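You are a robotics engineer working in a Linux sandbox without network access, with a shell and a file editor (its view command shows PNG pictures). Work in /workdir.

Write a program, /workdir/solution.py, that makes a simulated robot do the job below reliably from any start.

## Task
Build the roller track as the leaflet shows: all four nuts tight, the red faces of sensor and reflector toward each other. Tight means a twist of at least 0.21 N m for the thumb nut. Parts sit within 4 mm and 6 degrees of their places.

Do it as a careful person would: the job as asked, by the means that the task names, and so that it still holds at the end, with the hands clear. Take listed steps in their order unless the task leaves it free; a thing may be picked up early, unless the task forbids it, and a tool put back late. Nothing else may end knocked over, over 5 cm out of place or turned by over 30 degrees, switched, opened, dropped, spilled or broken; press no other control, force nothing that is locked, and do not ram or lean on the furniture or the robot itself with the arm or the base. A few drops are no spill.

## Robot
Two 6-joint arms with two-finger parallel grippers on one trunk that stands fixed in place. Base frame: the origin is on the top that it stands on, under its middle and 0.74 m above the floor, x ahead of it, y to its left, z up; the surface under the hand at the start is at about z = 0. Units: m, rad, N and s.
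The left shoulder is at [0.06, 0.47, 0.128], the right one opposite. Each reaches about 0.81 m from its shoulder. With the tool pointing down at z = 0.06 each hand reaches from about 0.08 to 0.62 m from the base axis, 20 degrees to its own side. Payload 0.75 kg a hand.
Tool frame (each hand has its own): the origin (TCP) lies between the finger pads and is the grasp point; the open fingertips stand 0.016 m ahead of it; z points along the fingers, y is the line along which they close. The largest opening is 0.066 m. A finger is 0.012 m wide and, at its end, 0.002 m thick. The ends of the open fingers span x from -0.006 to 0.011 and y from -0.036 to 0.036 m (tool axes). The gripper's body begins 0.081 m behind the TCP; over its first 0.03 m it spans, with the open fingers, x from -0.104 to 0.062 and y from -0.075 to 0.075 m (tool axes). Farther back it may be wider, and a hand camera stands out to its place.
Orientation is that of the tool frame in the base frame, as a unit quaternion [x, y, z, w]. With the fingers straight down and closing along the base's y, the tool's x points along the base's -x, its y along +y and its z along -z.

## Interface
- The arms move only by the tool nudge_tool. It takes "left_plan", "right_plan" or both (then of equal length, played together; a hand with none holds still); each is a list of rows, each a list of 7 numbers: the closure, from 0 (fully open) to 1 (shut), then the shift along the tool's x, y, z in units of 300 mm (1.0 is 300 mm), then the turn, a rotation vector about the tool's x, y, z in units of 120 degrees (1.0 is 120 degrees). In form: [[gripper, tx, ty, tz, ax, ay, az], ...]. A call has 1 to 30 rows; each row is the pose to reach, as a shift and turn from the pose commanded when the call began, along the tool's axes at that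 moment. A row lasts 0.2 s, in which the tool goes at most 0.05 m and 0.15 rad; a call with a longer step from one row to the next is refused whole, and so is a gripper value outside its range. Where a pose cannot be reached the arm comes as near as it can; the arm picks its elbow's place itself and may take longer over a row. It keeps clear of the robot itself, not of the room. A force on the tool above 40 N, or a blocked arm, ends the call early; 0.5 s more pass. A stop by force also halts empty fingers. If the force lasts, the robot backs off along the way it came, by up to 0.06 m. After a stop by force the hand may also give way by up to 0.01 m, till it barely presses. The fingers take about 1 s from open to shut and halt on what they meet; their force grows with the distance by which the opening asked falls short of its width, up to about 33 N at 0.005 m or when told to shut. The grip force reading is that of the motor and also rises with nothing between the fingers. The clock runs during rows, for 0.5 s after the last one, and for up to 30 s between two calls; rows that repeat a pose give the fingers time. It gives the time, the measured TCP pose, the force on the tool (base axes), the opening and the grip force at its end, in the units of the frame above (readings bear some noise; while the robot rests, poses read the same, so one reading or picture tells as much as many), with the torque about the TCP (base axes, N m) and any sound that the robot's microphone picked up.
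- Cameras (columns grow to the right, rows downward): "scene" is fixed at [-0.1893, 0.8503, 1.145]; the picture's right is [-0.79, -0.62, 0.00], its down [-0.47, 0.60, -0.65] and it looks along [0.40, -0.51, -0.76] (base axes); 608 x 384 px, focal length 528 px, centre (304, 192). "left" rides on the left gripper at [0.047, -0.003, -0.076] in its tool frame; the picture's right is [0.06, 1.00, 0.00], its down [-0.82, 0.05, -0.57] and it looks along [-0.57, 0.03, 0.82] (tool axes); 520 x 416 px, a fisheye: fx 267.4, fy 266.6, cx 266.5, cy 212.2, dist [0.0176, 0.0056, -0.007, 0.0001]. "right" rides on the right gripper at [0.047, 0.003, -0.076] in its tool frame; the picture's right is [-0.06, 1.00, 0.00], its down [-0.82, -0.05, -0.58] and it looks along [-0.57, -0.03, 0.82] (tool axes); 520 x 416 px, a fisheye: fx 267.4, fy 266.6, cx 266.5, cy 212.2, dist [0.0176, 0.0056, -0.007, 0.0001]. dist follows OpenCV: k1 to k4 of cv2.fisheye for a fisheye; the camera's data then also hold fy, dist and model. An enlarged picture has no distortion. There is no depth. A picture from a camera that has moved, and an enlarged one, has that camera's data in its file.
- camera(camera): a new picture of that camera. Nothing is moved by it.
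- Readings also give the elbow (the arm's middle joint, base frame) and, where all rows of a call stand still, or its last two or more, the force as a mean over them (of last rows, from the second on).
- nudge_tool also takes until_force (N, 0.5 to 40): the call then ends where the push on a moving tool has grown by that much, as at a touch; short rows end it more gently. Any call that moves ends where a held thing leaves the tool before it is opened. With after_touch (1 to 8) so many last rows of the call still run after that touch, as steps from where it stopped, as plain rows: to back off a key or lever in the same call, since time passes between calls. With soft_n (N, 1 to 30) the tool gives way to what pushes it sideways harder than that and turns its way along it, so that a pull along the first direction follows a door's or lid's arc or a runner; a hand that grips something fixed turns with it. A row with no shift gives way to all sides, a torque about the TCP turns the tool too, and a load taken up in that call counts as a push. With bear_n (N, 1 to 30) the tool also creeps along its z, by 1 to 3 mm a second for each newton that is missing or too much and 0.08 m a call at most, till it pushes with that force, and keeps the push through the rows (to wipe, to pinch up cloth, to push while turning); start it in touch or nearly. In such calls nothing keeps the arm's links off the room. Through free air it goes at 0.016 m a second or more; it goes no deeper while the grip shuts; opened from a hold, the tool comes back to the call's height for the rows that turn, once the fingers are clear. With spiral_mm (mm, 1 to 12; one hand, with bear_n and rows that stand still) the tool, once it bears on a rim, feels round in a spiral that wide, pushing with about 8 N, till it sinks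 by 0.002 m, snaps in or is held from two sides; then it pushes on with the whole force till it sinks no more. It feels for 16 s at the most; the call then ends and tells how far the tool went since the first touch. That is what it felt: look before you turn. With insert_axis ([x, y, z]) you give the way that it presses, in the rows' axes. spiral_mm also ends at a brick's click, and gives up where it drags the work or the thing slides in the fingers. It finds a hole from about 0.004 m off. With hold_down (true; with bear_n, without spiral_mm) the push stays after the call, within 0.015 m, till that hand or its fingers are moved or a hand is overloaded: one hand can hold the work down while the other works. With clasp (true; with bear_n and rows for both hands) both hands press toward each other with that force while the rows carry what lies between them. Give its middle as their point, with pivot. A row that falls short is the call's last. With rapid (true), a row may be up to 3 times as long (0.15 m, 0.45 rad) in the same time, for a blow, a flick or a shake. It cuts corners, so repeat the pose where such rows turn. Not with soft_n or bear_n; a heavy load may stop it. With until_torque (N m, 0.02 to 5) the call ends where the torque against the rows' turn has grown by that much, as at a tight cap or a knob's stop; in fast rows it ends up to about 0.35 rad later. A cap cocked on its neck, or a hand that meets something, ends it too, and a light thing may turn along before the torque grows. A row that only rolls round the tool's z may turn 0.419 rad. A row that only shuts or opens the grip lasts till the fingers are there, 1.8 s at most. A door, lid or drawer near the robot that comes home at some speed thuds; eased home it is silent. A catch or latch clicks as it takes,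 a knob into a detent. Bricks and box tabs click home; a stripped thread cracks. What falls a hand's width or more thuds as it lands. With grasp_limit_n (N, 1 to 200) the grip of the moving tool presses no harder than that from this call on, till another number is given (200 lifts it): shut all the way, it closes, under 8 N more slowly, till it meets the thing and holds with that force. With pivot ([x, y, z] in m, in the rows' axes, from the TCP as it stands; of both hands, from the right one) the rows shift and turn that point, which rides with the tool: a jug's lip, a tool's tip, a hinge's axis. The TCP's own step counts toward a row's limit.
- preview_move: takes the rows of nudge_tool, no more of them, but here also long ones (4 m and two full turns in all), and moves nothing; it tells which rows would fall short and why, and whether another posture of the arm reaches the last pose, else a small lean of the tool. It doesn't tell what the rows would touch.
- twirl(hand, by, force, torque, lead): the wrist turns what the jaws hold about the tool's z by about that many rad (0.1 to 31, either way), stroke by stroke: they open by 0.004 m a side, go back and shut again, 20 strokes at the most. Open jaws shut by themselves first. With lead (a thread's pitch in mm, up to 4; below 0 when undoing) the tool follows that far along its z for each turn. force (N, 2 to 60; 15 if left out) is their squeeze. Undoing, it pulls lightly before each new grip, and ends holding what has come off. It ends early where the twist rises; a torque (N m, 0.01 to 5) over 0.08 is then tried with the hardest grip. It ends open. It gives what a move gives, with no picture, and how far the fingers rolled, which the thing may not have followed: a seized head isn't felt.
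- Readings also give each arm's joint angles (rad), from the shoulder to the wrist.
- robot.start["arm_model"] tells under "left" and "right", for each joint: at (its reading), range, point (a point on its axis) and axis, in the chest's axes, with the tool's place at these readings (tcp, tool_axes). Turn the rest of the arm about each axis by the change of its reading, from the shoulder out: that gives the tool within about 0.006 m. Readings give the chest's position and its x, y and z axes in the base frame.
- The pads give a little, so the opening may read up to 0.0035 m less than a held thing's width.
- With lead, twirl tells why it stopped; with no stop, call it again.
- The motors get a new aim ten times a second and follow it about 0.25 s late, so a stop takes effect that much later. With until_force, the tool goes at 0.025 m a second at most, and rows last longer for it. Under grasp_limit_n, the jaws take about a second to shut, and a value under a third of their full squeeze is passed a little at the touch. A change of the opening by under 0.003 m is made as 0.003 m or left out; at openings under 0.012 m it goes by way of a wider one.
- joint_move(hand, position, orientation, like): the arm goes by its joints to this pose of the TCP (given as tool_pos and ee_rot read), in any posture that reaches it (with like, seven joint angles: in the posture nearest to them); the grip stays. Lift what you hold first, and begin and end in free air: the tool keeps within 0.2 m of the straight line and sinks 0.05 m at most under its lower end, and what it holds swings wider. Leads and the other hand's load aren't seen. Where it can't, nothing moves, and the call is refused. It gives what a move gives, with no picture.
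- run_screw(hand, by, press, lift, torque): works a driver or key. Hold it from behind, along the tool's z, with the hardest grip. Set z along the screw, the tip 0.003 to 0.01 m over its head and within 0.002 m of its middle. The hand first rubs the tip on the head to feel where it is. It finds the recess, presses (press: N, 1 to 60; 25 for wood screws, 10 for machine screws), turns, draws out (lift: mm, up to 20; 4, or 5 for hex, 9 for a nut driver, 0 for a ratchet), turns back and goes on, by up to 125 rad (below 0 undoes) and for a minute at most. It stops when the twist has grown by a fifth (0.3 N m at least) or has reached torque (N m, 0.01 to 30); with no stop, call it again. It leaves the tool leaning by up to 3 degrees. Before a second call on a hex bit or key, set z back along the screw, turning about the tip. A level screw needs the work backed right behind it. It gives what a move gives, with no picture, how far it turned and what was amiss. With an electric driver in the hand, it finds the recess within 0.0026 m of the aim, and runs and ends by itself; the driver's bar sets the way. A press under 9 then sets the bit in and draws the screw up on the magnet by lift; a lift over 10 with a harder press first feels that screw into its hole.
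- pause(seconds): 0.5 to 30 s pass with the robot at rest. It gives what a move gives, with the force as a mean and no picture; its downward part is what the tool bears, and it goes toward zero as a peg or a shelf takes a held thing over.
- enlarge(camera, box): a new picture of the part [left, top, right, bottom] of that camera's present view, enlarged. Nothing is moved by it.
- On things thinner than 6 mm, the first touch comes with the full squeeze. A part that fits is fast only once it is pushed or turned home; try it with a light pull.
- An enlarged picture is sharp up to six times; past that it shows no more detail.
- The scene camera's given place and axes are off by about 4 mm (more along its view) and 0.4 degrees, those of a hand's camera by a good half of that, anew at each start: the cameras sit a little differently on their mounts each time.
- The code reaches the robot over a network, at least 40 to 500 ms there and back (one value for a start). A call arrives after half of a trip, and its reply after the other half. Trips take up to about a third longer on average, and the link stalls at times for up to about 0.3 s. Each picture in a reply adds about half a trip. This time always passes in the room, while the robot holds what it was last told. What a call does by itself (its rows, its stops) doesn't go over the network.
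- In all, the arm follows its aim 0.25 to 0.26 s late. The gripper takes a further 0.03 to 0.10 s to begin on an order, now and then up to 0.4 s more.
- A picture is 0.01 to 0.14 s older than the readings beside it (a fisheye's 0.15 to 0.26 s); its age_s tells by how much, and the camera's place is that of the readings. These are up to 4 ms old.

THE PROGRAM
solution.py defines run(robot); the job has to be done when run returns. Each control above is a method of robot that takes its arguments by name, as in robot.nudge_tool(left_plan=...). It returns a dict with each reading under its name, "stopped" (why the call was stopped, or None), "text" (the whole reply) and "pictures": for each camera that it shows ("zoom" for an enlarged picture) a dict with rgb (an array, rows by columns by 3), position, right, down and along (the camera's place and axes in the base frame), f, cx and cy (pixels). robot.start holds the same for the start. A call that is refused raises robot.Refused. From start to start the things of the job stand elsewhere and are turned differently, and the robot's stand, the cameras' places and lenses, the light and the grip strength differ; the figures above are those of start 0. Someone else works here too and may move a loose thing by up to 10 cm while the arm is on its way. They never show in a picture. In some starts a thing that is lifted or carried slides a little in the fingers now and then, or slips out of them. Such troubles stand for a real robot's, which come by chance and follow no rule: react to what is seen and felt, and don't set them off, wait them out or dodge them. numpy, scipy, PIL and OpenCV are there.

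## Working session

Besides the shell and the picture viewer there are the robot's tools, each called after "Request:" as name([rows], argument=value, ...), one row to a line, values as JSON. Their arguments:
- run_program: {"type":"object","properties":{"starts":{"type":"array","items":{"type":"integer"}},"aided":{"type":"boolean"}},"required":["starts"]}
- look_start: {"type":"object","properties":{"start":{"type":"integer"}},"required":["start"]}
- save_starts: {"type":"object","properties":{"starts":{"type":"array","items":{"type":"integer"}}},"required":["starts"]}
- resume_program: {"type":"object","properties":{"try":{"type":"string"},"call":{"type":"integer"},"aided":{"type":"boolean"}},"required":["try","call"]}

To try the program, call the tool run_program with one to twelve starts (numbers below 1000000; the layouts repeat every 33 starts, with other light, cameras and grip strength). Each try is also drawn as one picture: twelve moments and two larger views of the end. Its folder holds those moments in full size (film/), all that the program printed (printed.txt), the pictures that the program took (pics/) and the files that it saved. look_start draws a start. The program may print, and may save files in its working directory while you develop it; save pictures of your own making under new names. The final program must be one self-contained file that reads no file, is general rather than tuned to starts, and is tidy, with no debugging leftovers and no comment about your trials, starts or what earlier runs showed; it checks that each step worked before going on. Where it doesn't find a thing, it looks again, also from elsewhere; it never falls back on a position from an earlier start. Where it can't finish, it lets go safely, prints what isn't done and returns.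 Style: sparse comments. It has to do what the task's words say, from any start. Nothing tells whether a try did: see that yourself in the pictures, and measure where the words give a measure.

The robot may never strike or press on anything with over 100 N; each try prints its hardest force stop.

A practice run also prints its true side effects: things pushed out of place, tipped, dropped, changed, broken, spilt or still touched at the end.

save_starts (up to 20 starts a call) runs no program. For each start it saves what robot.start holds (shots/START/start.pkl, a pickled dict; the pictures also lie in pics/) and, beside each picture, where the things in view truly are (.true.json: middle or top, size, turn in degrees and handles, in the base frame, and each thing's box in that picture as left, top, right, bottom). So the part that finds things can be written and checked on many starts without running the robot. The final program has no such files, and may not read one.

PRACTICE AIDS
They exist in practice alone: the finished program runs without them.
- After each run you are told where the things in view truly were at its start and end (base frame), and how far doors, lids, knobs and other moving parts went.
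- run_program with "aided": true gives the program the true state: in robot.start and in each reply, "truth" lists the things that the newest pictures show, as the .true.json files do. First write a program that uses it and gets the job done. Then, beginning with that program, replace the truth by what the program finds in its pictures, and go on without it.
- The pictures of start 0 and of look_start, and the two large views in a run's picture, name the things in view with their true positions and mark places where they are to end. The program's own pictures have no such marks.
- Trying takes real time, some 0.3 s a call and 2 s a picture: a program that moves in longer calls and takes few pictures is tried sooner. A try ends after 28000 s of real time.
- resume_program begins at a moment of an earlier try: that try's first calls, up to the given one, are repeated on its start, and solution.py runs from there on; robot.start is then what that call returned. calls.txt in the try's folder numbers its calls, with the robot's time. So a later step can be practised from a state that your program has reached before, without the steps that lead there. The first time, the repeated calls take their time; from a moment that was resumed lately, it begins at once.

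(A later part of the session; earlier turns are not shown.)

Request:
run_program(starts=[0,1,2,3,4,5,8,9,12,13,17,24])

```text
start 0: the program ran to its end; ended at 2640 s after 1132 calls; force stops 0; side effects: none; picture: runs/032_start0/film.png
truly, at the start (base frame, m): slotted rail middle [0.329, 0.251, 0.02], turned 0.0 degrees; guide strip middle [0.36, 0.35, 0.008], turned 2.0 degrees; slotted rail middle [0.344, 0.286, 0.02], turned 1.0 degrees; guide strip middle [0.323, 0.411, 0.008], turned 6.0 degrees; plain roller middle [0.26, -0.35, 0.024], turned -96.0 degrees; plain roller middle [0.377, -0.509, 0.014], turned 81.0 degrees; plain roller middle [0.105, 0.031, 0.014], turned 171.0 degrees; brake roller middle [0.271, -0.254, 0.024], turned -96.0 degrees; plain roller middle [0.266, -0.302, 0.024], turned -96.0 degrees; light sensor middle [0.492, 0.506, 0.038], turned 142.0 degrees; reflector middle [0.491, 0.144, 0.038], turned 67.0 degrees; end stop middle [0.316, 0.468, 0.031], turned 98.0 degrees; thumb nut middle [0.441, -0.34, 0.009], turned -122.0 degrees; thumb nut middle [0.437, -0.201, 0.009], turned 154.0 degrees; thumb nut middle [0.48, -0.417, 0.009], turned 19.0 degrees; roller cradle middle [0.266, -0.302, 0.014], turned -96.0 degrees
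truly, at the end (base frame, m): slotted rail middle [0.262, 0.048, 0.032], turned -90.0 degrees; guide strip middle [0.438, 0.047, 0.06], turned 90.0 degrees; slotted rail middle [0.438, 0.047, 0.032], turned 90.0 degrees; guide strip middle [0.262, 0.047, 0.06], turned -90.0 degrees; plain roller middle [0.35, 0.095, 0.042], turned 90.0 degrees; plain roller middle [0.35, -0.048, 0.042], turned 90.0 degrees; plain roller middle [0.351, 0.144, 0.042], turned 90.0 degrees; brake roller middle [0.349, 0.0, 0.042], turned 90.0 degrees; plain roller middle [0.349, 0.048, 0.042], turned 90.0 degrees; light sensor middle [0.438, -0.13, 0.05], turned -90.0 degrees; reflector middle [0.262, -0.13, 0.05], turned -90.0 degrees; end stop middle [0.35, -0.16, 0.043], turned 90.0 degrees; thumb nut middle [0.262, 0.173, 0.077], turned 162.0 degrees; thumb nut middle [0.262, -0.077, 0.077], turned 105.0 degrees; thumb nut middle [0.438, 0.173, 0.077], turned 9.0 degrees; thumb nut middle [0.438, -0.077, 0.077], turned -47.0 degrees
[] 3
calls 1132 pics 223 t 2639.8 real 3165 cpu 283

start 1: the program ran to its end; ended at 2454 s after 1139 calls; force stops 0; side effects: none; picture: runs/032_start1/film.png
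truly, at the start (base frame, m): slotted rail middle [0.271, 0.139, 0.02], turned -2.0 degrees; guide strip middle [0.351, 0.253, 0.008], turned -2.0 degrees; slotted rail middle [0.363, 0.202, 0.02], turned 5.0 degrees; guide strip middle [0.331, 0.301, 0.008], turned 1.0 degrees; plain roller middle [0.296, -0.468, 0.024], turned -78.0 degrees; plain roller middle [0.27, -0.642, 0.014], turned 111.0 degrees; plain roller middle [0.266, -0.328, 0.024], turned -78.0 degrees; brake roller middle [0.276, -0.375, 0.024], turned -78.0 degrees; plain roller middle [0.35, -0.14, 0.026], turned -12.0 degrees; light sensor middle [0.505, 0.375, 0.038], turned 34.0 degrees; reflector middle [0.554, 0.199, 0.038], turned 177.0 degrees; end stop middle [0.316, 0.366, 0.031], turned -89.0 degrees; thumb nut middle [0.451, -0.597, 0.009], turned -157.0 degrees; thumb nut middle [0.441, -0.299, 0.009], turned -15.0 degrees; thumb nut middle [0.544, -0.455, 0.009], turned -90.0 degrees; thumb nut middle [0.49, -0.399, 0.009], turned -32.0 degrees
truly, at the end (base frame, m): slotted rail middle [0.438, -0.053, 0.032], turned -90.0 degrees; guide strip middle [0.438, -0.053, 0.06], turned 90.0 degrees; slotted rail middle [0.262, -0.053, 0.032], turned 90.0 degrees; guide strip middle [0.262, -0.053, 0.06], turned 90.0 degrees; plain roller middle [0.349, -0.053, 0.042], turned -90.0 degrees; plain roller middle [0.351, -0.149, 0.042], turned 90.0 degrees; plain roller middle [0.349, -0.004, 0.042], turned -90.0 degrees; brake roller middle [0.349, -0.1, 0.042], turned -90.0 degrees; plain roller middle [0.35, 0.043, 0.042], turned 90.0 degrees; light sensor middle [0.438, -0.23, 0.05], turned -90.0 degrees; reflector middle [0.262, -0.231, 0.05], turned -90.0 degrees; end stop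 middle [0.35, -0.26, 0.043], turned 90.0 degrees; thumb nut middle [0.262, -0.177, 0.077], turned -163.0 degrees; thumb nut middle [0.262, 0.073, 0.077], turned 133.0 degrees; thumb nut middle [0.438, -0.177, 0.077], turned -45.0 degrees; thumb nut middle [0.438, 0.073, 0.077], turned 103.0 degrees
[] 2
calls 1139 pics 229 t 2454.2 real 2939 cpu 238

start 2: the program ran to its end; ended at 2479 s after 1125 calls; force stops 0; side effects: none; picture: runs/032_start2/film.png
truly, at the start (base frame, m): slotted rail middle [0.387, 0.307, 0.02], turned 1.0 degrees; guide strip middle [0.359, 0.39, 0.008], turned 1.0 degrees; slotted rail middle [0.418, 0.349, 0.02], turned 0.0 degrees; guide strip middle [0.347, 0.446, 0.008], turned -5.0 degrees; plain roller middle [0.371, 0.037, 0.026], turned -48.0 degrees; plain roller middle [0.297, -0.393, 0.024], turned -98.0 degrees; plain roller middle [0.237, -0.118, 0.025], turned -69.0 degrees; brake roller middle [0.316, -0.251, 0.024], turned -98.0 degrees; plain roller middle [0.31, -0.298, 0.024], turned -98.0 degrees; light sensor middle [0.324, 0.509, 0.038], turned 146.0 degrees; reflector middle [0.619, 0.411, 0.038], turned 106.0 degrees; end stop middle [0.376, 0.562, 0.031], turned 92.0 degrees; thumb nut middle [0.526, -0.409, 0.009], turned -160.0 degrees; thumb nut middle [0.609, -0.251, 0.009], turned -8.0 degrees; thumb nut middle [0.475, -0.22, 0.009], turned -11.0 degrees; thumb nut middle [0.552, -0.311, 0.009], turned 107.0 degrees
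truly, at the end (base frame, m): slotted rail middle [0.438, 0.097, 0.032], turned -90.0 degrees; guide strip middle [0.438, 0.097, 0.06], turned 90.0 degrees; slotted rail middle [0.262, 0.097, 0.032], turned -90.0 degrees; guide strip middle [0.262, 0.097, 0.06], turned 90.0 degrees; plain roller middle [0.35, 0.145, 0.042], turned -90.0 degrees; plain roller middle [0.35, 0.002, 0.042], turned -90.0 degrees; plain roller middle [0.35, 0.193, 0.042], turned -90.0 degrees; brake roller middle [0.348, 0.049, 0.042], turned 90.0 degrees; plain roller middle [0.351, 0.097, 0.042], turned 90.0 degrees; light sensor middle [0.438, -0.081, 0.05], turned -90.0 degrees; reflector middle [0.262, -0.08, 0.05], turned -89.0 degrees; end stop middle [0.35, -0.109, 0.043], turned 90.0 degrees; thumb nut middle [0.262, 0.223, 0.077], turned 166.0 degrees; thumb nut middle [0.262, -0.027, 0.077], turned 14.0 degrees; thumb nut middle [0.438, 0.223, 0.077], turned -80.0 degrees; thumb nut middle [0.438, -0.027, 0.077], turned 130.0 degrees
[] 2
calls 1125 pics 211 t 2479.0 real 3052 cpu 235

start 3: the program ran to its end; ended at 2487 s after 1080 calls; force stops 0; side effects: none; picture: runs/032_start3/film.png
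truly, at the start (base frame, m): slotted rail middle [0.22, -0.011, 0.02], turned 94.0 degrees; guide strip middle [0.38, 0.249, 0.008], turned 0.0 degrees; slotted rail middle [0.38, 0.197, 0.02], turned 0.0 degrees; guide strip middle [0.38, 0.301, 0.008], turned 0.0 degrees; plain roller middle [0.351, -0.343, 0.02], turned -52.0 degrees; plain roller middle [0.299, -0.593, 0.017], turned -32.0 degrees; plain roller middle [0.339, -0.156, 0.026], turned -39.0 degrees; brake roller middle [0.542, -0.522, 0.014], turned -172.0 degrees; plain roller middle [0.333, -0.428, 0.024], turned -90.0 degrees; light sensor middle [0.471, 0.16, 0.038], turned -18.0 degrees; reflector middle [0.37, 0.339, 0.038], turned 178.0 degrees; end stop middle [0.559, 0.429, 0.031], turned 61.0 degrees; thumb nut middle [0.477, -0.027, 0.009], turned 25.0 degrees; thumb nut middle [0.479, -0.331, 0.009], turned -15.0 degrees; thumb nut middle [0.478, -0.19, 0.009], turned 53.0 degrees; thumb nut middle [0.537, -0.334, 0.009], turned -66.0 degrees
truly, at the end (base frame, m): slotted rail middle [0.438, -0.052, 0.032], turned 90.0 degrees; guide strip middle [0.262, -0.052, 0.06], turned 90.0 degrees; slotted rail middle [0.262, -0.052, 0.032], turned 90.0 degrees; guide strip middle [0.438, -0.053, 0.06], turned 90.0 degrees; plain roller middle [0.349, -0.004, 0.042], turned -90.0 degrees; plain roller middle [0.35, -0.149, 0.042], turned -90.0 degrees; plain roller middle [0.35, 0.043, 0.042], turned 90.0 degrees; brake roller middle [0.348, -0.1, 0.042], turned 90.0 degrees; plain roller middle [0.351, -0.053, 0.042], turned -90.0 degrees; light sensor middle [0.438, -0.23, 0.05], turned -90.0 degrees; reflector middle [0.262, -0.231, 0.05], turned -90.0 degrees; end stop middle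 [0.35, -0.259, 0.043], turned -90.0 degrees; thumb nut middle [0.438, 0.073, 0.077], turned -16.0 degrees; thumb nut middle [0.438, -0.178, 0.077], turned 134.0 degrees; thumb nut middle [0.262, -0.178, 0.077], turned -51.0 degrees; thumb nut middle [0.262, 0.072, 0.077], turned -76.0 degrees
[] 0
calls 1080 pics 194 t 2486.9 real 3068 cpu 212

start 4: the program ran to its end; ended at 2396 s after 1074 calls; force stops 0; side effects: none; picture: runs/032_start4/film.png
truly, at the start (base frame, m): slotted rail middle [0.255, 0.174, 0.02], turned -4.0 degrees; guide strip middle [0.209, 0.274, 0.008], turned -8.0 degrees; slotted rail middle [0.505, 0.455, 0.02], turned 3.0 degrees; guide strip middle [0.519, 0.311, 0.008], turned -11.0 degrees; plain roller middle [0.339, -0.054, 0.026], turned -114.0 degrees; plain roller middle [0.298, -0.46, 0.024], turned -90.0 degrees; plain roller middle [0.199, 0.007, 0.026], turned -9.0 degrees; brake roller middle [0.299, -0.316, 0.024], turned -90.0 degrees; plain roller middle [0.58, -0.518, 0.014], turned -21.0 degrees; light sensor middle [0.282, 0.373, 0.038], turned 9.0 degrees; reflector middle [0.489, 0.23, 0.038], turned 153.0 degrees; end stop middle [0.53, 0.395, 0.031], turned 71.0 degrees; thumb nut middle [0.528, -0.319, 0.009], turned -94.0 degrees; thumb nut middle [0.397, -0.577, 0.009], turned 142.0 degrees; thumb nut middle [0.315, -0.58, 0.009], turned 27.0 degrees; thumb nut middle [0.48, -0.406, 0.009], turned 53.0 degrees
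truly, at the end (base frame, m): slotted rail middle [0.388, -0.003, 0.032], turned -90.0 degrees; guide strip middle [0.212, -0.002, 0.06], turned 90.0 degrees; slotted rail middle [0.212, -0.003, 0.032], turned 90.0 degrees; guide strip middle [0.388, -0.002, 0.06], turned -90.0 degrees; plain roller middle [0.3, 0.093, 0.042], turned 90.0 degrees; plain roller middle [0.299, -0.003, 0.042], turned -90.0 degrees; plain roller middle [0.3, 0.045, 0.042], turned 90.0 degrees; brake roller middle [0.299, -0.05, 0.042], turned -90.0 degrees; plain roller middle [0.298, -0.099, 0.042], turned -90.0 degrees; light sensor middle [0.388, -0.18, 0.05], turned -90.0 degrees; reflector middle [0.212, -0.18, 0.05], turned -89.0 degrees; end stop middle [0.3, -0.209, 0.043], turned -90.0 degrees; thumb nut middle [0.212, -0.127, 0.077], turned 134.0 degrees; thumb nut middle [0.388, -0.127, 0.077], turned -170.0 degrees; thumb nut middle [0.212, 0.123, 0.077], turned -72.0 degrees; thumb nut middle [0.388, 0.123, 0.077], turned -13.0 degrees
[] 5
calls 1074 pics 220 t 2395.6 real 2824 cpu 260

start 5: the program ran to its end; ended at 2495 s after 1137 calls; force stops 0; side effects: none; picture: runs/032_start5/film.png
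truly, at the start (base frame, m): slotted rail middle [0.357, 0.042, 0.02], turned 4.0 degrees; guide strip middle [0.36, 0.179, 0.008], turned -178.0 degrees; slotted rail middle [0.393, 0.102, 0.02], turned -2.0 degrees; guide strip middle [0.197, 0.273, 0.008], turned -11.0 degrees; plain roller middle [0.308, -0.558, 0.024], turned -97.0 degrees; plain roller middle [0.309, -0.712, 0.014], turned 66.0 degrees; plain roller middle [0.275, -0.128, 0.026], turned 123.0 degrees; brake roller middle [0.319, -0.463, 0.024], turned -97.0 degrees; plain roller middle [0.367, -0.266, 0.026], turned 103.0 degrees; light sensor middle [0.38, 0.271, 0.038], turned -107.0 degrees; reflector middle [0.657, 0.197, 0.038], turned 87.0 degrees; end stop middle [0.479, 0.275, 0.031], turned 141.0 degrees; thumb nut middle [0.524, -0.469, 0.009], turned -173.0 degrees; thumb nut middle [0.485, -0.615, 0.009], turned 125.0 degrees; thumb nut middle [0.585, -0.474, 0.009], turned 60.0 degrees; thumb nut middle [0.65, -0.555, 0.009], turned 57.0 degrees
truly, at the end (base frame, m): slotted rail middle [0.438, -0.152, 0.032], turned 90.0 degrees; guide strip middle [0.262, -0.153, 0.06], turned 90.0 degrees; slotted rail middle [0.262, -0.152, 0.032], turned -90.0 degrees; guide strip middle [0.439, -0.153, 0.06], turned 90.0 degrees; plain roller middle [0.348, -0.057, 0.042], turned -90.0 degrees; plain roller middle [0.349, -0.105, 0.042], turned -90.0 degrees; plain roller middle [0.352, -0.152, 0.042], turned 90.0 degrees; brake roller middle [0.35, -0.201, 0.042], turned 90.0 degrees; plain roller middle [0.35, -0.248, 0.042], turned -90.0 degrees; light sensor middle [0.438, -0.33, 0.05], turned -91.0 degrees; reflector middle [0.262, -0.331, 0.05], turned -90.0 degrees; end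 stop middle [0.35, -0.359, 0.043], turned 90.0 degrees; thumb nut middle [0.438, -0.278, 0.077], turned 77.0 degrees; thumb nut middle [0.262, -0.027, 0.077], turned -53.0 degrees; thumb nut middle [0.262, -0.277, 0.077], turned -147.0 degrees; thumb nut middle [0.438, -0.027, 0.077], turned 133.0 degrees
[] 2
calls 1137 pics 213 t 2494.8 real 2999 cpu 230

start 8: the program ran to its end; ended at 2748 s after 1059 calls; force stops 0; side effects: none; picture: runs/032_start8/film.png
truly, at the start (base frame, m): slotted rail middle [0.403, 0.252, 0.02], turned 178.0 degrees; guide strip middle [0.403, 0.358, 0.008], turned -1.0 degrees; slotted rail middle [0.372, 0.303, 0.02], turned 0.0 degrees; guide strip middle [0.382, 0.413, 0.008], turned 4.0 degrees; plain roller middle [0.305, -0.364, 0.024], turned -94.0 degrees; plain roller middle [0.302, -0.411, 0.024], turned -94.0 degrees; plain roller middle [0.331, -0.047, 0.026], turned 167.0 degrees; brake roller middle [0.334, -0.23, 0.02], turned 124.0 degrees; plain roller middle [0.328, -0.52, 0.014], turned -128.0 degrees; light sensor middle [0.492, 0.47, 0.038], turned 133.0 degrees; reflector middle [0.505, 0.546, 0.038], turned -76.0 degrees; end stop middle [0.223, 0.472, 0.031], turned -78.0 degrees; thumb nut middle [0.538, -0.268, 0.009], turned -65.0 degrees; thumb nut middle [0.634, -0.268, 0.009], turned -71.0 degrees; thumb nut middle [0.464, -0.267, 0.009], turned -20.0 degrees; thumb nut middle [0.471, -0.441, 0.009], turned -106.0 degrees
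truly, at the end (base frame, m): slotted rail middle [0.438, 0.048, 0.032], turned 90.0 degrees; guide strip middle [0.438, 0.047, 0.06], turned 90.0 degrees; slotted rail middle [0.261, 0.047, 0.032], turned -90.0 degrees; guide strip middle [0.262, 0.047, 0.06], turned -90.0 degrees; plain roller middle [0.35, 0.095, 0.042], turned 90.0 degrees; plain roller middle [0.348, 0.047, 0.042], turned -90.0 degrees; plain roller middle [0.351, 0.144, 0.042], turned 90.0 degrees; brake roller middle [0.349, 0.0, 0.042], turned 90.0 degrees; plain roller middle [0.349, -0.048, 0.042], turned -90.0 degrees; light sensor middle [0.438, -0.131, 0.05], turned -90.0 degrees; reflector middle [0.262, -0.131, 0.05], turned -91.0 degrees; end stop middle [0.35, -0.159, 0.043], turned -90.0 degrees; thumb nut middle [0.262, 0.173, 0.078], turned 37.0 degrees; thumb nut middle [0.262, -0.077, 0.077], turned -102.0 degrees; thumb nut middle [0.438, -0.077, 0.077], turned -11.0 degrees; thumb nut middle [0.438, 0.173, 0.077], turned 162.0 degrees
[] 4
calls 1059 pics 225 t 2747.4 real 3170 cpu 250

start 9: the program ran to its end; ended at 2406 s after 1082 calls; force stops 0; side effects: none; picture: runs/032_start9/film.png
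truly, at the start (base frame, m): slotted rail middle [0.124, -0.219, 0.02], turned 52.0 degrees; guide strip middle [0.326, 0.045, 0.008], turned 3.0 degrees; slotted rail middle [0.412, -0.005, 0.02], turned -2.0 degrees; guide strip middle [0.382, 0.096, 0.008], turned 0.0 degrees; plain roller middle [0.333, -0.676, 0.024], turned -90.0 degrees; plain roller middle [0.333, -0.724, 0.024], turned -90.0 degrees; plain roller middle [0.333, -0.532, 0.024], turned -90.0 degrees; brake roller middle [0.333, -0.58, 0.024], turned -90.0 degrees; plain roller middle [0.373, -0.418, 0.026], turned 146.0 degrees; light sensor middle [0.379, 0.152, 0.038], turned 14.0 degrees; reflector middle [0.698, 0.056, 0.038], turned 49.0 degrees; end stop middle [0.128, 0.159, 0.031], turned -122.0 degrees; thumb nut middle [0.206, -0.398, 0.009], turned -106.0 degrees; thumb nut middle [0.417, -0.809, 0.009], turned 62.0 degrees; thumb nut middle [0.556, -0.705, 0.009], turned -124.0 degrees; thumb nut middle [0.492, -0.605, 0.009], turned -99.0 degrees
truly, at the end (base frame, m): slotted rail middle [0.438, -0.252, 0.032], turned -90.0 degrees; guide strip middle [0.438, -0.253, 0.06], turned 90.0 degrees; slotted rail middle [0.262, -0.252, 0.032], turned 90.0 degrees; guide strip middle [0.262, -0.252, 0.06], turned -90.0 degrees; plain roller middle [0.349, -0.252, 0.042], turned -90.0 degrees; plain roller middle [0.348, -0.348, 0.042], turned -90.0 degrees; plain roller middle [0.348, -0.204, 0.042], turned -90.0 degrees; brake roller middle [0.348, -0.3, 0.042], turned -90.0 degrees; plain roller middle [0.349, -0.156, 0.042], turned 90.0 degrees; light sensor middle [0.438, -0.43, 0.05], turned -91.0 degrees; reflector middle [0.262, -0.431, 0.05], turned -90.0 degrees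; end stop middle [0.35, -0.46, 0.043], turned -90.0 degrees; thumb nut middle [0.262, -0.378, 0.077], turned -139.0 degrees; thumb nut middle [0.438, -0.128, 0.077], turned 168.0 degrees; thumb nut middle [0.438, -0.378, 0.077], turned -86.0 degrees; thumb nut middle [0.262, -0.128, 0.077], turned 136.0 degrees
[] 1
calls 1082 pics 191 t 2405.9 real 2846 cpu 264

start 12: the program ran to its end; ended at 2603 s after 1016 calls; force stops 1, the hardest at 43 N; side effects: none; picture: runs/032_start12/film.png
truly, at the start (base frame, m): slotted rail middle [0.32, 0.223, 0.02], turned -5.0 degrees; guide strip middle [0.35, 0.351, 0.008], turned 2.0 degrees; slotted rail middle [0.42, 0.308, 0.02], turned 1.0 degrees; guide strip middle [0.382, 0.399, 0.008], turned -1.0 degrees; plain roller middle [0.344, -0.409, 0.024], turned -90.0 degrees; plain roller middle [0.344, -0.457, 0.024], turned -90.0 degrees; plain roller middle [0.345, -0.265, 0.024], turned -90.0 degrees; brake roller middle [0.344, -0.313, 0.024], turned -90.0 degrees; plain roller middle [0.335, -0.072, 0.026], turned 149.0 degrees; light sensor middle [0.56, 0.382, 0.038], turned 79.0 degrees; reflector middle [0.218, 0.377, 0.038], turned -138.0 degrees; end stop middle [0.382, 0.458, 0.031], turned 74.0 degrees; thumb nut middle [0.473, -0.276, 0.009], turned -178.0 degrees; thumb nut middle [0.203, -0.523, 0.009], turned -110.0 degrees; leaflet middle [0.608, -0.071, 0.133], turned -91.0 degrees; roller cradle middle [0.344, -0.361, 0.014], turned -90.0 degrees
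truly, at the end (base frame, m): slotted rail middle [0.438, 0.047, 0.032], turned -90.0 degrees; guide strip middle [0.262, 0.047, 0.06], turned -90.0 degrees; slotted rail middle [0.262, 0.048, 0.032], turned -90.0 degrees; guide strip middle [0.437, 0.048, 0.06], turned -90.0 degrees; plain roller middle [0.349, -0.048, 0.042], turned -90.0 degrees; plain roller middle [0.349, 0.048, 0.042], turned -90.0 degrees; plain roller middle [0.35, 0.096, 0.042], turned -90.0 degrees; brake roller middle [0.349, 0.0, 0.042], turned -90.0 degrees; plain roller middle [0.351, 0.144, 0.042], turned 90.0 degrees; light sensor middle [0.438, -0.13, 0.05], turned -89.0 degrees; reflector middle [0.262, -0.13, 0.05], turned -90.0 degrees; end stop middle [0.35, -0.159, 0.043], turned -90.0 degrees; thumb nut middle [0.438, -0.077, 0.077], turned -111.0 degrees; thumb nut middle [0.262, -0.077, 0.077], turned 78.0 degrees; thumb nut middle [0.438, 0.173, 0.077], turned 129.0 degrees; thumb nut middle [0.262, 0.173, 0.077], turned 165.0 degrees
[] 3
calls 1016 pics 211 t 2603.0 real 2989 cpu 245

start 13: the program ran to its end; ended at 2513 s after 1162 calls; force stops 0; side effects: none; picture: runs/032_start13/film.png
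truly, at the start (base frame, m): slotted rail middle [0.309, 0.222, 0.02], turned -4.0 degrees; guide strip middle [0.375, 0.354, 0.008], turned -2.0 degrees; slotted rail middle [0.306, 0.298, 0.02], turned -3.0 degrees; guide strip middle [0.651, 0.384, 0.008], turned 106.0 degrees; plain roller middle [0.314, -0.074, 0.026], turned 148.0 degrees; plain roller middle [0.333, -0.435, 0.024], turned -98.0 degrees; plain roller middle [0.359, -0.245, 0.024], turned -98.0 degrees; brake roller middle [0.352, -0.292, 0.024], turned -98.0 degrees; plain roller middle [0.278, -0.531, 0.014], turned 95.0 degrees; light sensor middle [0.425, 0.493, 0.038], turned 75.0 degrees; reflector middle [0.492, 0.16, 0.038], turned -111.0 degrees; end stop middle [0.305, 0.453, 0.031], turned -161.0 degrees; thumb nut middle [0.639, -0.251, 0.009], turned 174.0 degrees; thumb nut middle [0.498, -0.274, 0.009], turned 115.0 degrees; thumb nut middle [0.645, -0.314, 0.009], turned -169.0 degrees; thumb nut middle [0.53, -0.477, 0.009], turned -71.0 degrees
truly, at the end (base frame, m): slotted rail middle [0.262, 0.048, 0.032], turned 90.0 degrees; guide strip middle [0.438, 0.047, 0.06], turned 90.0 degrees; slotted rail middle [0.438, 0.047, 0.032], turned -90.0 degrees; guide strip middle [0.262, 0.047, 0.06], turned 90.0 degrees; plain roller middle [0.351, 0.144, 0.042], turned 90.0 degrees; plain roller middle [0.35, 0.096, 0.042], turned -90.0 degrees; plain roller middle [0.35, 0.047, 0.042], turned -90.0 degrees; brake roller middle [0.349, 0.0, 0.042], turned -90.0 degrees; plain roller middle [0.349, -0.048, 0.042], turned 90.0 degrees; light sensor middle [0.438, -0.131, 0.05], turned -90.0 degrees; reflector middle [0.262, -0.131, 0.05], turned -90.0 degrees; end stop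 middle [0.35, -0.16, 0.043], turned 90.0 degrees; thumb nut middle [0.262, -0.078, 0.077], turned 133.0 degrees; thumb nut middle [0.438, 0.173, 0.077], turned 35.0 degrees; thumb nut middle [0.262, 0.172, 0.077], turned 105.0 degrees; thumb nut middle [0.438, -0.077, 0.077], turned 15.0 degrees
[] 5
calls 1162 pics 237 t 2512.6 real 3027 cpu 263

start 17: the program ran to its end; ended at 2707 s after 1194 calls; force stops 4, the hardest at 52 N; side effects: none; picture: runs/032_start17/film.png
truly, at the start (base frame, m): slotted rail middle [0.346, 0.267, 0.02], turned 0.0 degrees; guide strip middle [0.345, 0.391, 0.008], turned 2.0 degrees; slotted rail middle [0.49, 0.33, 0.02], turned 10.0 degrees; guide strip middle [0.39, 0.45, 0.008], turned -2.0 degrees; plain roller middle [0.323, -0.318, 0.024], turned -89.0 degrees; plain roller middle [0.323, -0.366, 0.024], turned -89.0 degrees; plain roller middle [0.322, 0.049, 0.026], turned -122.0 degrees; brake roller middle [0.409, -0.457, 0.014], turned 93.0 degrees; plain roller middle [0.357, -0.208, 0.02], turned -28.0 degrees; light sensor middle [0.615, 0.404, 0.038], turned 82.0 degrees; reflector middle [0.624, 0.468, 0.038], turned 10.0 degrees; end stop middle [0.437, 0.53, 0.031], turned 47.0 degrees; thumb nut middle [0.481, -0.251, 0.009], turned -155.0 degrees; thumb nut middle [0.476, 0.152, 0.009], turned 162.0 degrees; thumb nut middle [0.561, -0.296, 0.009], turned -76.0 degrees; thumb nut middle [0.541, -0.217, 0.009], turned -138.0 degrees
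truly, at the end (base frame, m): slotted rail middle [0.261, 0.097, 0.032], turned -90.0 degrees; guide strip middle [0.438, 0.098, 0.06], turned 90.0 degrees; slotted rail middle [0.438, 0.097, 0.032], turned 90.0 degrees; guide strip middle [0.262, 0.097, 0.06], turned 90.0 degrees; plain roller middle [0.349, 0.002, 0.042], turned -90.0 degrees; plain roller middle [0.348, 0.097, 0.042], turned 90.0 degrees; plain roller middle [0.35, 0.146, 0.042], turned 90.0 degrees; brake roller middle [0.348, 0.049, 0.042], turned 90.0 degrees; plain roller middle [0.35, 0.193, 0.042], turned -88.0 degrees; light sensor middle [0.438, -0.08, 0.05], turned -89.0 degrees; reflector middle [0.262, -0.081, 0.05], turned -88.0 degrees; end stop middle [0.35, -0.109, 0.043], turned -90.0 degrees; thumb nut middle [0.262, 0.223, 0.078], turned -136.0 degrees; thumb nut middle [0.262, -0.027, 0.077], turned -76.0 degrees; thumb nut middle [0.438, -0.027, 0.077], turned -112.0 degrees; lip balm tub middle [0.35, 0.628, 0.042], turned -90.0 degrees
[] 7
calls 1194 pics 237 t 2707.1 real 3216 cpu 233

start 24: the program ran to its end; ended at 2522 s after 1140 calls; force stops 0; side effects: none; picture: runs/032_start24/film.png
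truly, at the start (base frame, m): slotted rail middle [0.258, 0.213, 0.02], turned 20.0 degrees; guide strip middle [0.38, 0.349, 0.008], turned 0.0 degrees; slotted rail middle [0.341, 0.309, 0.02], turned 2.0 degrees; guide strip middle [0.341, 0.422, 0.008], turned 1.0 degrees; plain roller middle [0.134, -0.132, 0.014], turned -161.0 degrees; plain roller middle [0.291, -0.494, 0.018], turned -145.0 degrees; plain roller middle [0.309, -0.249, 0.024], turned -89.0 degrees; brake roller middle [0.31, -0.297, 0.024], turned -89.0 degrees; plain roller middle [0.346, -0.07, 0.026], turned -9.0 degrees; light sensor middle [0.58, 0.417, 0.038], turned -17.0 degrees; reflector middle [0.515, 0.57, 0.038], turned 168.0 degrees; end stop middle [0.35, 0.488, 0.031], turned -80.0 degrees; thumb nut middle [0.482, -0.039, 0.009], turned 147.0 degrees; thumb nut middle [0.495, -0.309, 0.009], turned -180.0 degrees; thumb nut middle [0.68, -0.266, 0.009], turned 129.0 degrees; thumb nut middle [0.658, -0.391, 0.009], turned -115.0 degrees
truly, at the end (base frame, m): slotted rail middle [0.262, 0.047, 0.032], turned -90.0 degrees; guide strip middle [0.438, 0.047, 0.06], turned 90.0 degrees; slotted rail middle [0.438, 0.048, 0.032], turned 90.0 degrees; guide strip middle [0.262, 0.047, 0.06], turned -90.0 degrees; plain roller middle [0.349, 0.096, 0.042], turned -90.0 degrees; plain roller middle [0.349, -0.049, 0.042], turned 90.0 degrees; plain roller middle [0.348, 0.048, 0.042], turned 90.0 degrees; brake roller middle [0.349, 0.0, 0.042], turned -90.0 degrees; plain roller middle [0.35, 0.143, 0.042], turned -90.0 degrees; light sensor middle [0.438, -0.13, 0.05], turned -90.0 degrees; reflector middle [0.262, -0.13, 0.05], turned -90.0 degrees; end stop middle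 [0.35, -0.159, 0.043], turned -90.0 degrees; thumb nut middle [0.438, 0.172, 0.077], turned -105.0 degrees; thumb nut middle [0.438, -0.078, 0.077], turned -118.0 degrees; thumb nut middle [0.262, -0.078, 0.077], turned 68.0 degrees; thumb nut middle [0.262, 0.172, 0.077], turned 165.0 degrees
[] 3
calls 1140 pics 225 t 2521.7 real 3117 cpu 237
```

```bash
cd /workdir && cp solution.py sol_032.py; for d in runs/032_start*; do echo "## $d"; grep -E "FAILED|^[0-9]+ !|stand up" $d/log.txt | cut -c1-130; done; ls runs/032_start8 | grep -v cp_
```

```text
## runs/032_start0
133 FAILED the roller is not where it should be
184 FAILED the roller is not where it should be
522 ! nudge_tool stopped in row 25 (left hand): the torque grew by the amount asked; the commanded pose is now the measured one
638 ! nudge_tool stopped in row 4 (right hand): the torque grew by the amount asked; the commanded pose is now the measured one
679 ! nudge_tool stopped in row 4 (right hand): the torque grew by the amount asked; the commanded pose is now the measured one
696 ! nudge_tool stopped in row 13 (right hand): the torque grew by the amount asked; the commanded pose is now the measured one
717 FAILED the nut is not where it should be
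835 ! nudge_tool stopped in row 20 (left hand): the torque grew by the amount asked; the commanded pose is now the measured one
848 ! nudge_tool stopped in row 15 (left hand): the torque grew by the amount asked; the commanded pose is now the measured one
861 ! nudge_tool stopped in row 17 (left hand): the torque grew by the amount asked; the commanded pose is now the measured one
956 ! nudge_tool stopped in row 19 (right hand): the torque grew by the amount asked; the commanded pose is now the measured one
1025 ! nudge_tool stopped in row 2 (right hand): it sank and bears again, or is held from two sides; the commanded pose is now the
## runs/032_start1
191 FAILED the roller is not where it should be
318 FAILED the roller is not where it should be
550 ! nudge_tool stopped in row 25 (left hand): the torque grew by the amount asked; the commanded pose is now the measured one
607 ! nudge_tool stopped in row 5 (left hand): the torque grew by the amount asked; the commanded pose is now the measured one
624 ! nudge_tool stopped in row 18 (left hand): the torque grew by the amount asked; the commanded pose is now the measured one
680 ! nudge_tool stopped in row 15 (right hand): the torque grew by the amount asked; the commanded pose is now the measured one
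697 ! nudge_tool stopped in row 18 (right hand): the torque grew by the amount asked; the commanded pose is now the measured one
726 ! nudge_tool stopped in row 18 (right hand): the torque grew by the amount asked; the commanded pose is now the measured one
743 ! nudge_tool stopped in row 3 (right hand): the torque grew by the amount asked; the commanded pose is now the measured one
760 ! nudge_tool stopped in row 21 (right hand): the torque grew by the amount asked; the commanded pose is now the measured one
860 ! nudge_tool stopped in row 5 (left hand): the torque grew by the amount asked; the commanded pose is now the measured one
877 ! nudge_tool stopped in row 27 (left hand): the torque grew by the amount asked; the commanded pose is now the measured one
973 ! nudge_tool stopped in row 22 (right hand): the torque grew by the amount asked; the commanded pose is now the measured one
## runs/032_start12
159 FAILED the roller is not where it should be
499 ! nudge_tool stopped in row 6 (left hand): the torque grew by the amount asked; the commanded pose is now the measured one
512 ! nudge_tool stopped in row 11 (left hand): the torque grew by the amount asked; the commanded pose is now the measured one
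525 ! nudge_tool stopped in row 24 (left hand): the force on the tool passed its limit at 43 N (the readings are from after the st
621 ! nudge_tool stopped in row 23 (right hand): the held thing left the tool; the commanded pose is now the measured one
641 FAILED the nut is not where it should be
748 ! nudge_tool stopped in row 26 (left hand): the torque grew by the amount asked; the commanded pose is now the measured one
771 FAILED there is no free way for the right arm
861 ! nudge_tool stopped in row 21 (right hand): the torque grew by the amount asked; the commanded pose is now the measured one
## runs/032_start13
213 FAILED the roller is not where it should be
494 ! nudge_tool stopped in row 23 (left hand): the torque grew by the amount asked; the commanded pose is now the measured one
523 ! nudge_tool stopped in row 7 (left hand): the torque grew by the amount asked; the commanded pose is now the measured one
536 ! nudge_tool stopped in row 3 (left hand): the torque grew by the amount asked; the commanded pose is now the measured one
549 ! nudge_tool stopped in row 21 (left hand): the torque grew by the amount asked; the commanded pose is now the measured one
623 ! nudge_tool stopped in row 18 (right hand): the torque grew by the amount asked; the commanded pose is now the measured one
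656 ! nudge_tool stopped in row 4 (right hand): the torque grew by the amount asked; the commanded pose is now the measured one
771 ! nudge_tool stopped in row 18 (left hand): the torque grew by the amount asked; the commanded pose is now the measured one
784 ! nudge_tool stopped in row 18 (left hand): the torque grew by the amount asked; the commanded pose is now the measured one
797 ! nudge_tool stopped in row 4 (left hand): the torque grew by the amount asked; the commanded pose is now the measured one
810 ! nudge_tool stopped in row 6 (left hand): the torque grew by the amount asked; the commanded pose is now the measured one
876 ! nudge_tool stopped in row 17 (right hand): the torque grew by the amount asked; the commanded pose is now the measured one
933 ! nudge_tool stopped in row 6 (right hand): the torque grew by the amount asked; the commanded pose is now the measured one
1074 FAILED the reflector is not where it should be
1087 FAILED the reflector is not where it should be
1102 FAILED the reflector is not where it should be
1115 FAILED the reflector is not where it should be
## runs/032_start17
60 FAILED the nut is not where it should be
556 ! nudge_tool stopped in row 9 (left hand): the torque grew by the amount asked; the commanded pose is now the measured one
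569 ! nudge_tool stopped in row 17 (left hand): the torque grew by the amount asked; the commanded pose is now the measured one
582 ! nudge_tool stopped in row 15 (left hand): the torque grew by the amount asked; the commanded pose is now the measured one
595 ! nudge_tool stopped in row 11 (left hand): the torque grew by the amount asked; the commanded pose is now the measured one
730 FAILED the nut is not where it should be
777 ! nudge_tool stopped in row 4 (left hand): the force on the tool passed its limit at 42 N (the readings are from after the sto
780 ! nudge_tool stopped in row 2 (left hand): the force on the tool passed its limit at 52 N (the readings are from after the sto
780 FAILED the left arm was stopped: stopped in row 2 (left hand): the force on the tool passed its limit at 52 N (the readings ar
783 ! nudge_tool stopped in row 7 (left hand): the force on the tool passed its limit at 40 N (the readings are from after the sto
783 FAILED the left arm was stopped: stopped in row 7 (left hand): the force on the tool passed its limit at 40 N (the readings ar
789 ! nudge_tool stopped in row 6 (left hand): the force on the tool passed its limit at 40 N (the readings are from after the sto
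789 FAILED the left arm was stopped: stopped in row 6 (left hand): the force on the tool passed its limit at 40 N (the readings ar
803 FAILED the nut can't be gripped as planned
881 ! nudge_tool stopped in row 14 (left hand): the torque grew by the amount asked; the commanded pose is now the measured one
905 FAILED the nut is not where it should be
1034 ! nudge_tool stopped in row 4 (left hand): the torque grew by the amount asked; the commanded pose is now the measured one
## runs/032_start2
193 FAILED the roller is not where it should be
261 FAILED the roller is not where it should be
528 ! nudge_tool stopped in row 23 (left hand): the torque grew by the amount asked; the commanded pose is now the measured one
541 ! nudge_tool stopped in row 17 (left hand): the torque grew by the amount asked; the commanded pose is now the measured one
554 ! nudge_tool stopped in row 13 (left hand): the torque grew by the amount asked; the commanded pose is now the measured one
662 ! nudge_tool stopped in row 12 (right hand): the torque grew by the amount asked; the commanded pose is now the measured one
807 ! nudge_tool stopped in row 18 (left hand): the torque grew by the amount asked; the commanded pose is now the measured one
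820 ! nudge_tool stopped in row 8 (left hand): the torque grew by the amount asked; the commanded pose is now the measured one
833 ! nudge_tool stopped in row 13 (left hand): the torque grew by the amount asked; the commanded pose is now the measured one
846 ! nudge_tool stopped in row 4 (left hand): the torque grew by the amount asked; the commanded pose is now the measured one
859 ! nudge_tool stopped in row 7 (left hand): the torque grew by the amount asked; the commanded pose is now the measured one
970 ! nudge_tool stopped in row 16 (left hand): the torque grew by the amount asked; the commanded pose is now the measured one
## runs/032_start24
112 ! nudge_tool stopped in row 4 (right hand): the held thing left the tool; the commanded pose is now the measured one
112 FAILED the right arm was stopped: stopped in row 4 (right hand): the held thing left the tool; the commanded pose is now the m
494 ! nudge_tool stopped in row 17 (left hand): the torque grew by the amount asked; the commanded pose is now the measured one
507 ! nudge_tool stopped in row 12 (left hand): the torque grew by the amount asked; the commanded pose is now the measured one
520 ! nudge_tool stopped in row 4 (left hand): the torque grew by the amount asked; the commanded pose is now the measured one
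533 ! nudge_tool stopped in row 19 (left hand): the torque grew by the amount asked; the commanded pose is now the measured one
618 ! nudge_tool stopped in row 4 (right hand): the torque grew by the amount asked; the commanded pose is now the measured one
647 ! nudge_tool stopped in row 4 (right hand): the torque grew by the amount asked; the commanded pose is now the measured one
660 ! nudge_tool stopped in row 4 (right hand): the torque grew by the amount asked; the commanded pose is now the measured one
677 ! nudge_tool stopped in row 3 (right hand): the torque grew by the amount asked; the commanded pose is now the measured one
807 ! nudge_tool stopped in row 4 (left hand): the torque grew by the amount asked; the commanded pose is now the measured one
820 ! nudge_tool stopped in row 20 (left hand): the torque grew by the amount asked; the commanded pose is now the measured one
833 ! nudge_tool stopped in row 15 (left hand): the torque grew by the amount asked; the commanded pose is now the measured one
846 ! nudge_tool stopped in row 10 (left hand): the torque grew by the amount asked; the commanded pose is now the measured one
860 FAILED the nut can't be got at
1042 FAILED the sensor is not where it should be
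## runs/032_start3
472 ! nudge_tool stopped in row 4 (left hand): the torque grew by the amount asked; the commanded pose is now the measured one
485 ! nudge_tool stopped in row 4 (left hand): the torque grew by the amount asked; the commanded pose is now the measured one
498 ! nudge_tool stopped in row 5 (left hand): the torque grew by the amount asked; the commanded pose is now the measured one
511 ! nudge_tool stopped in row 3 (left hand): the torque grew by the amount asked; the commanded pose is now the measured one
524 ! nudge_tool stopped in row 3 (left hand): the torque grew by the amount asked; the commanded pose is now the measured one
541 ! nudge_tool stopped in row 3 (left hand): the torque grew by the amount asked; the commanded pose is now the measured one
554 ! nudge_tool stopped in row 6 (left hand): the torque grew by the amount asked; the commanded pose is now the measured one
657 ! nudge_tool stopped in row 12 (right hand): the torque grew by the amount asked; the commanded pose is now the measured one
670 ! nudge_tool stopped in row 12 (right hand): the torque grew by the amount asked; the commanded pose is now the measured one
766 ! nudge_tool stopped in row 4 (left hand): the torque grew by the amount asked; the commanded pose is now the measured one
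783 ! nudge_tool stopped in row 15 (left hand): the torque grew by the amount asked; the commanded pose is now the measured one
796 ! nudge_tool stopped in row 19 (left hand): the torque grew by the amount asked; the commanded pose is now the measured one
915 ! nudge_tool stopped in row 26 (right hand): the torque grew by the amount asked; the commanded pose is now the measured one
## runs/032_start4
162 FAILED the roller is not where it should be
395 FAILED the nut is not where it should be
487 ! nudge_tool stopped in row 20 (left hand): the torque grew by the amount asked; the commanded pose is now the measured one
509 FAILED the nut is not where it should be
597 ! nudge_tool stopped in row 3 (right hand): the torque grew by the amount asked; the commanded pose is now the measured one
610 ! nudge_tool stopped in row 19 (right hand): the torque grew by the amount asked; the commanded pose is now the measured one
623 ! nudge_tool stopped in row 12 (right hand): the torque grew by the amount asked; the commanded pose is now the measured one
636 ! nudge_tool stopped in row 4 (right hand): the torque grew by the amount asked; the commanded pose is now the measured one
649 ! nudge_tool stopped in row 15 (right hand): the torque grew by the amount asked; the commanded pose is now the measured one
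683 FAILED the nut is not where it should be
779 ! nudge_tool stopped in row 19 (left hand): the torque grew by the amount asked; the commanded pose is now the measured one
833 ! nudge_tool stopped in row 19 (right hand): the torque grew by the amount asked; the commanded pose is now the measured one
886 ! nudge_tool stopped in row 26 (right hand): the torque grew by the amount asked; the commanded pose is now the measured one
1022 FAILED the reflector is not where it should be
## runs/032_start5
247 FAILED the roller is not where it should be
562 ! nudge_tool stopped in row 7 (right hand): the torque grew by the amount asked; the commanded pose is now the measured one
575 ! nudge_tool stopped in row 3 (right hand): the torque grew by the amount asked; the commanded pose is now the measured one
588 ! nudge_tool stopped in row 4 (right hand): the torque grew by the amount asked; the commanded pose is now the measured one
601 ! nudge_tool stopped in row 5 (right hand): the torque grew by the amount asked; the commanded pose is now the measured one
710 ! nudge_tool stopped in row 11 (right hand): the torque grew by the amount asked; the commanded pose is now the measured one
723 ! nudge_tool stopped in row 12 (right hand): the torque grew by the amount asked; the commanded pose is now the measured one
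815 ! nudge_tool stopped in row 12 (left hand): the torque grew by the amount asked; the commanded pose is now the measured one
832 ! nudge_tool stopped in row 17 (left hand): the torque grew by the amount asked; the commanded pose is now the measured one
926 ! nudge_tool stopped in row 11 (right hand): the torque grew by the amount asked; the commanded pose is now the measured one
942 ! nudge_tool stopped in row 25 (right hand): the torque grew by the amount asked; the commanded pose is now the measured one
966 ! nudge_tool stopped in row 4 (left hand): the held thing left the tool; the commanded pose is now the measured one
966 FAILED the left arm was stopped: stopped in row 4 (left hand): the held thing left the tool; the commanded pose is now the mea
1078 ! nudge_tool stopped in row 2 (right hand): it sank and bears again, or is held from two sides; the commanded pose is now the
## runs/032_start8
181 FAILED the roller is not where it should be
248 FAILED the roller is not where it should be
530 ! nudge_tool stopped in row 21 (left hand): the torque grew by the amount asked; the commanded pose is now the measured one
634 ! nudge_tool stopped in row 7 (right hand): the torque grew by the amount asked; the commanded pose is now the measured one
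647 ! nudge_tool stopped in row 21 (right hand): the torque grew by the amount asked; the commanded pose is now the measured one
683 FAILED the nut is not where it should be
783 ! nudge_tool stopped in row 17 (left hand): the torque grew by the amount asked; the commanded pose is now the measured one
894 ! nudge_tool stopped in row 23 (right hand): the torque grew by the amount asked; the commanded pose is now the measured one
976 FAILED the sensor is not where it should be
1048 ! nudge_tool stopped in row 2 (left hand): it sank and bears again, or is held from two sides; the commanded pose is now the 
## runs/032_start9
352 FAILED the strip is not where it should be
536 ! nudge_tool stopped in row 11 (right hand): the torque grew by the amount asked; the commanded pose is now the measured one
553 ! nudge_tool stopped in row 9 (right hand): the torque grew by the amount asked; the commanded pose is now the measured one
566 ! nudge_tool stopped in row 5 (right hand): the torque grew by the amount asked; the commanded pose is now the measured one
694 ! nudge_tool stopped in row 3 (right hand): the torque grew by the amount asked; the commanded pose is now the measured one
709 ! nudge_tool stopped in row 15 (right hand): the torque grew by the amount asked; the commanded pose is now the measured one
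804 ! nudge_tool stopped in row 21 (right hand): the torque grew by the amount asked; the commanded pose is now the measured one
895 ! nudge_tool stopped in row 19 (right hand): the torque grew by the amount asked; the commanded pose is now the measured one
912 ! nudge_tool stopped in row 3 (right hand): the torque grew by the amount asked; the commanded pose is now the measured one
calls.pkl
calls.txt
film
film.png
log.txt
pics
printed.txt
solution.py
views.pkl
```

View /workdir/runs/032_start17/film.png

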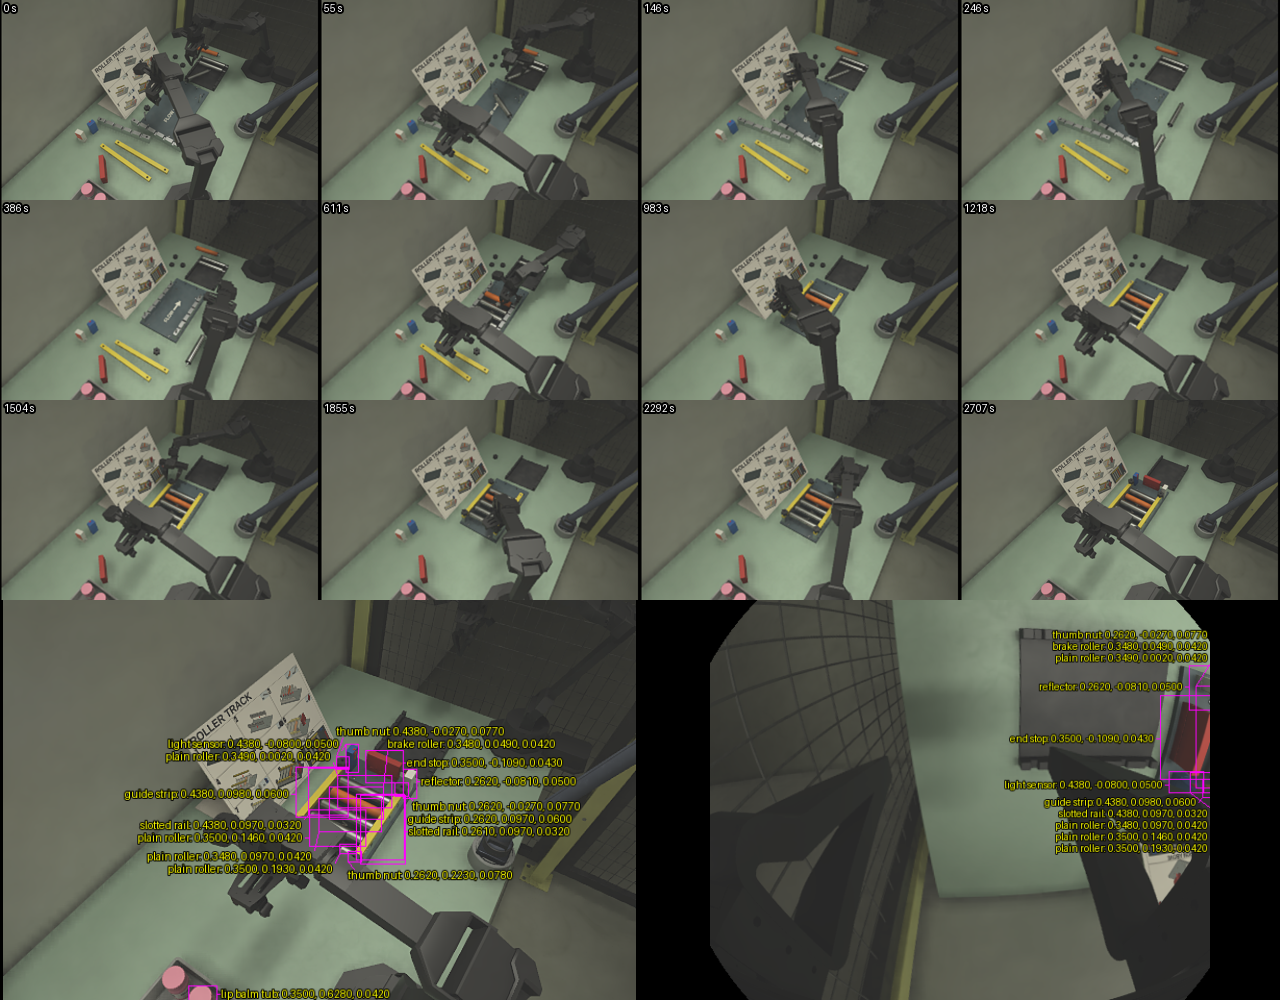

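```bash
cd /workdir && cat > t82.py <<'E'
import re,sys,glob
for d in sorted(glob.glob(f'runs/{sys.argv[1]}_start*')):
    L=[l.rstrip() for l in open(d+'/log.txt')]
    name=None;pull=None;out=[]
    for l in L:
        if '-> nut' in l: name=l.split('-> ')[1][:5]
        if ' screw ' in l: sc=' '.join(l.split()[2:]); np_=0
        if ' pull [' in l: pull=[int(float(x)) for x in re.findall(r'-?\d+\.?',l.split('[')[1])]; np_+=1
        if ' turned ' in l: print(d[-2:],name[-1],sc[:22].replace('tilt ','').replace('span ',''),'%.1f'%float(l.split()[-1]),np_,*pull[1:])
E
python t82.py 032
```

```text
t0 1 left 0 2.8 36.5 1 30 34 52 57
t0 2 right 7 2.2 37.8 3 24 22 25 24 26 27 29 37 43
t0 3 left 0 2.8 36.8 3 21 20 23 35 44 50
t0 4 right 0 2.8 36.0 1 4 7 7 17 16 19 19 25 24 25 27 33 38 42
t1 1 left 7 2.6 36.7 3 32 52 48
t1 2 right 0 2.8 37.0 5 19 21 30 39 47
t1 3 left 0 2.8 37.2 2 24 17 26 41 51
t1 4 right 0 2.8 36.1 1 28 37 38
12 1 left 0 2.8 38.2 3 31 38 39
12 2 right 0 2.8 39.1 1 38 45
12 3 left 0 2.8 36.5 1 6 28 38 40
12 4 right 0 2.8 36.0 1 27 29 29 37 36
13 1 left 0 2.8 37.2 4 33 63 73
13 2 right 0 2.8 36.3 2 12 9 13 20 21 22 26 31 33 36 39 46
13 3 left 0 2.8 36.4 4 10 2 12 4 16 9 19 16 21 26 26 28 35 33 36 39
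13 4 right 0 2.8 36.2 2 19 26 29 30 35 39 42
17 1 left 0 2.8 36.4 4 32 45 48
17 2 right 22 2.0 36.4 1 34 44 35 34 31 18 16 16 17 32 44 53
17 3 left 0 2.8 32.3 1 15 20 23 28 28 27 35 35 40 38
17 4 left 0 2.8 38.1 3 23 22 23 22 20 30 31 34 36 36 39 47
t2 1 left 0 2.8 36.8 3 23 32 42 52
t2 2 right 22 2.2 37.7 4 33 42 47
t2 3 left 0 2.8 36.7 5 3 8 16 18 19 15 15 29 17 26 21 32 37 30 42 47
t2 4 left 0 2.8 38.0 1 31 46 41
24 1 left 0 2.8 36.7 4 34 42 43
24 2 right 0 2.8 39.0 5 32 46 37
24 3 left 0 2.8 36.5 4 30 24 33 33 40 41
24 4 right 0 2.8 36.5 1 22 30 38 52
t3 1 left 7 2.8 37.9 7 29 30 33 28 25 20 19 11 25 33 34 41 42
t3 2 right 0 2.8 36.1 2 23 27 29 35 45 46
t3 3 left 0 2.8 38.2 3 17 13 25 21 29 34 35 32 44 36 35 20 21 15 33 36 49 51
t3 4 right 0 2.8 36.5 1 18 28 34 46 53
t4 1 left 0 2.8 35.9 1 19 20 23 26 31 32 31 39 42
t4 2 right 0 2.8 37.3 5 34 59 60
t4 3 left 0 2.8 35.8 1 21 19 22 26 33 27 40 41
t4 4 right 0 2.8 36.1 2 13 17 15 23 22 20 25 27 27 33 49 39
t5 1 right 14 1.6 36.5 5 30 32 38 42
t5 2 right 0 2.8 36.2 2 22 33 30 36 36
t5 3 left 0 2.8 36.8 2 30 51 59
t5 4 right 0 2.8 37.6 2 28 28 31 34 27 42 42
t8 1 left 0 2.8 36.3 1 17 17 19 26 22 16 18 11 28 25 30 24 33 38 41
t8 2 right 0 2.8 36.8 2 14 27 37 40
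t8 3 left 0 2.8 32.6 1 24 27 28 31 33 35 41 41
t8 4 right 0 2.8 36.6 2 24 33 37 37
t9 1 right 0 1.20 36.4 3 30 36 37 43
t9 2 right 22 2.4 36.7 5 30 42 46
t9 3 right 0 2.8 36.1 1 29 25 32 36 41
t9 4 right 0 2.8 36.5 2 15 15 22 22 23 27 34 37 35 35 27 35 45 47
```

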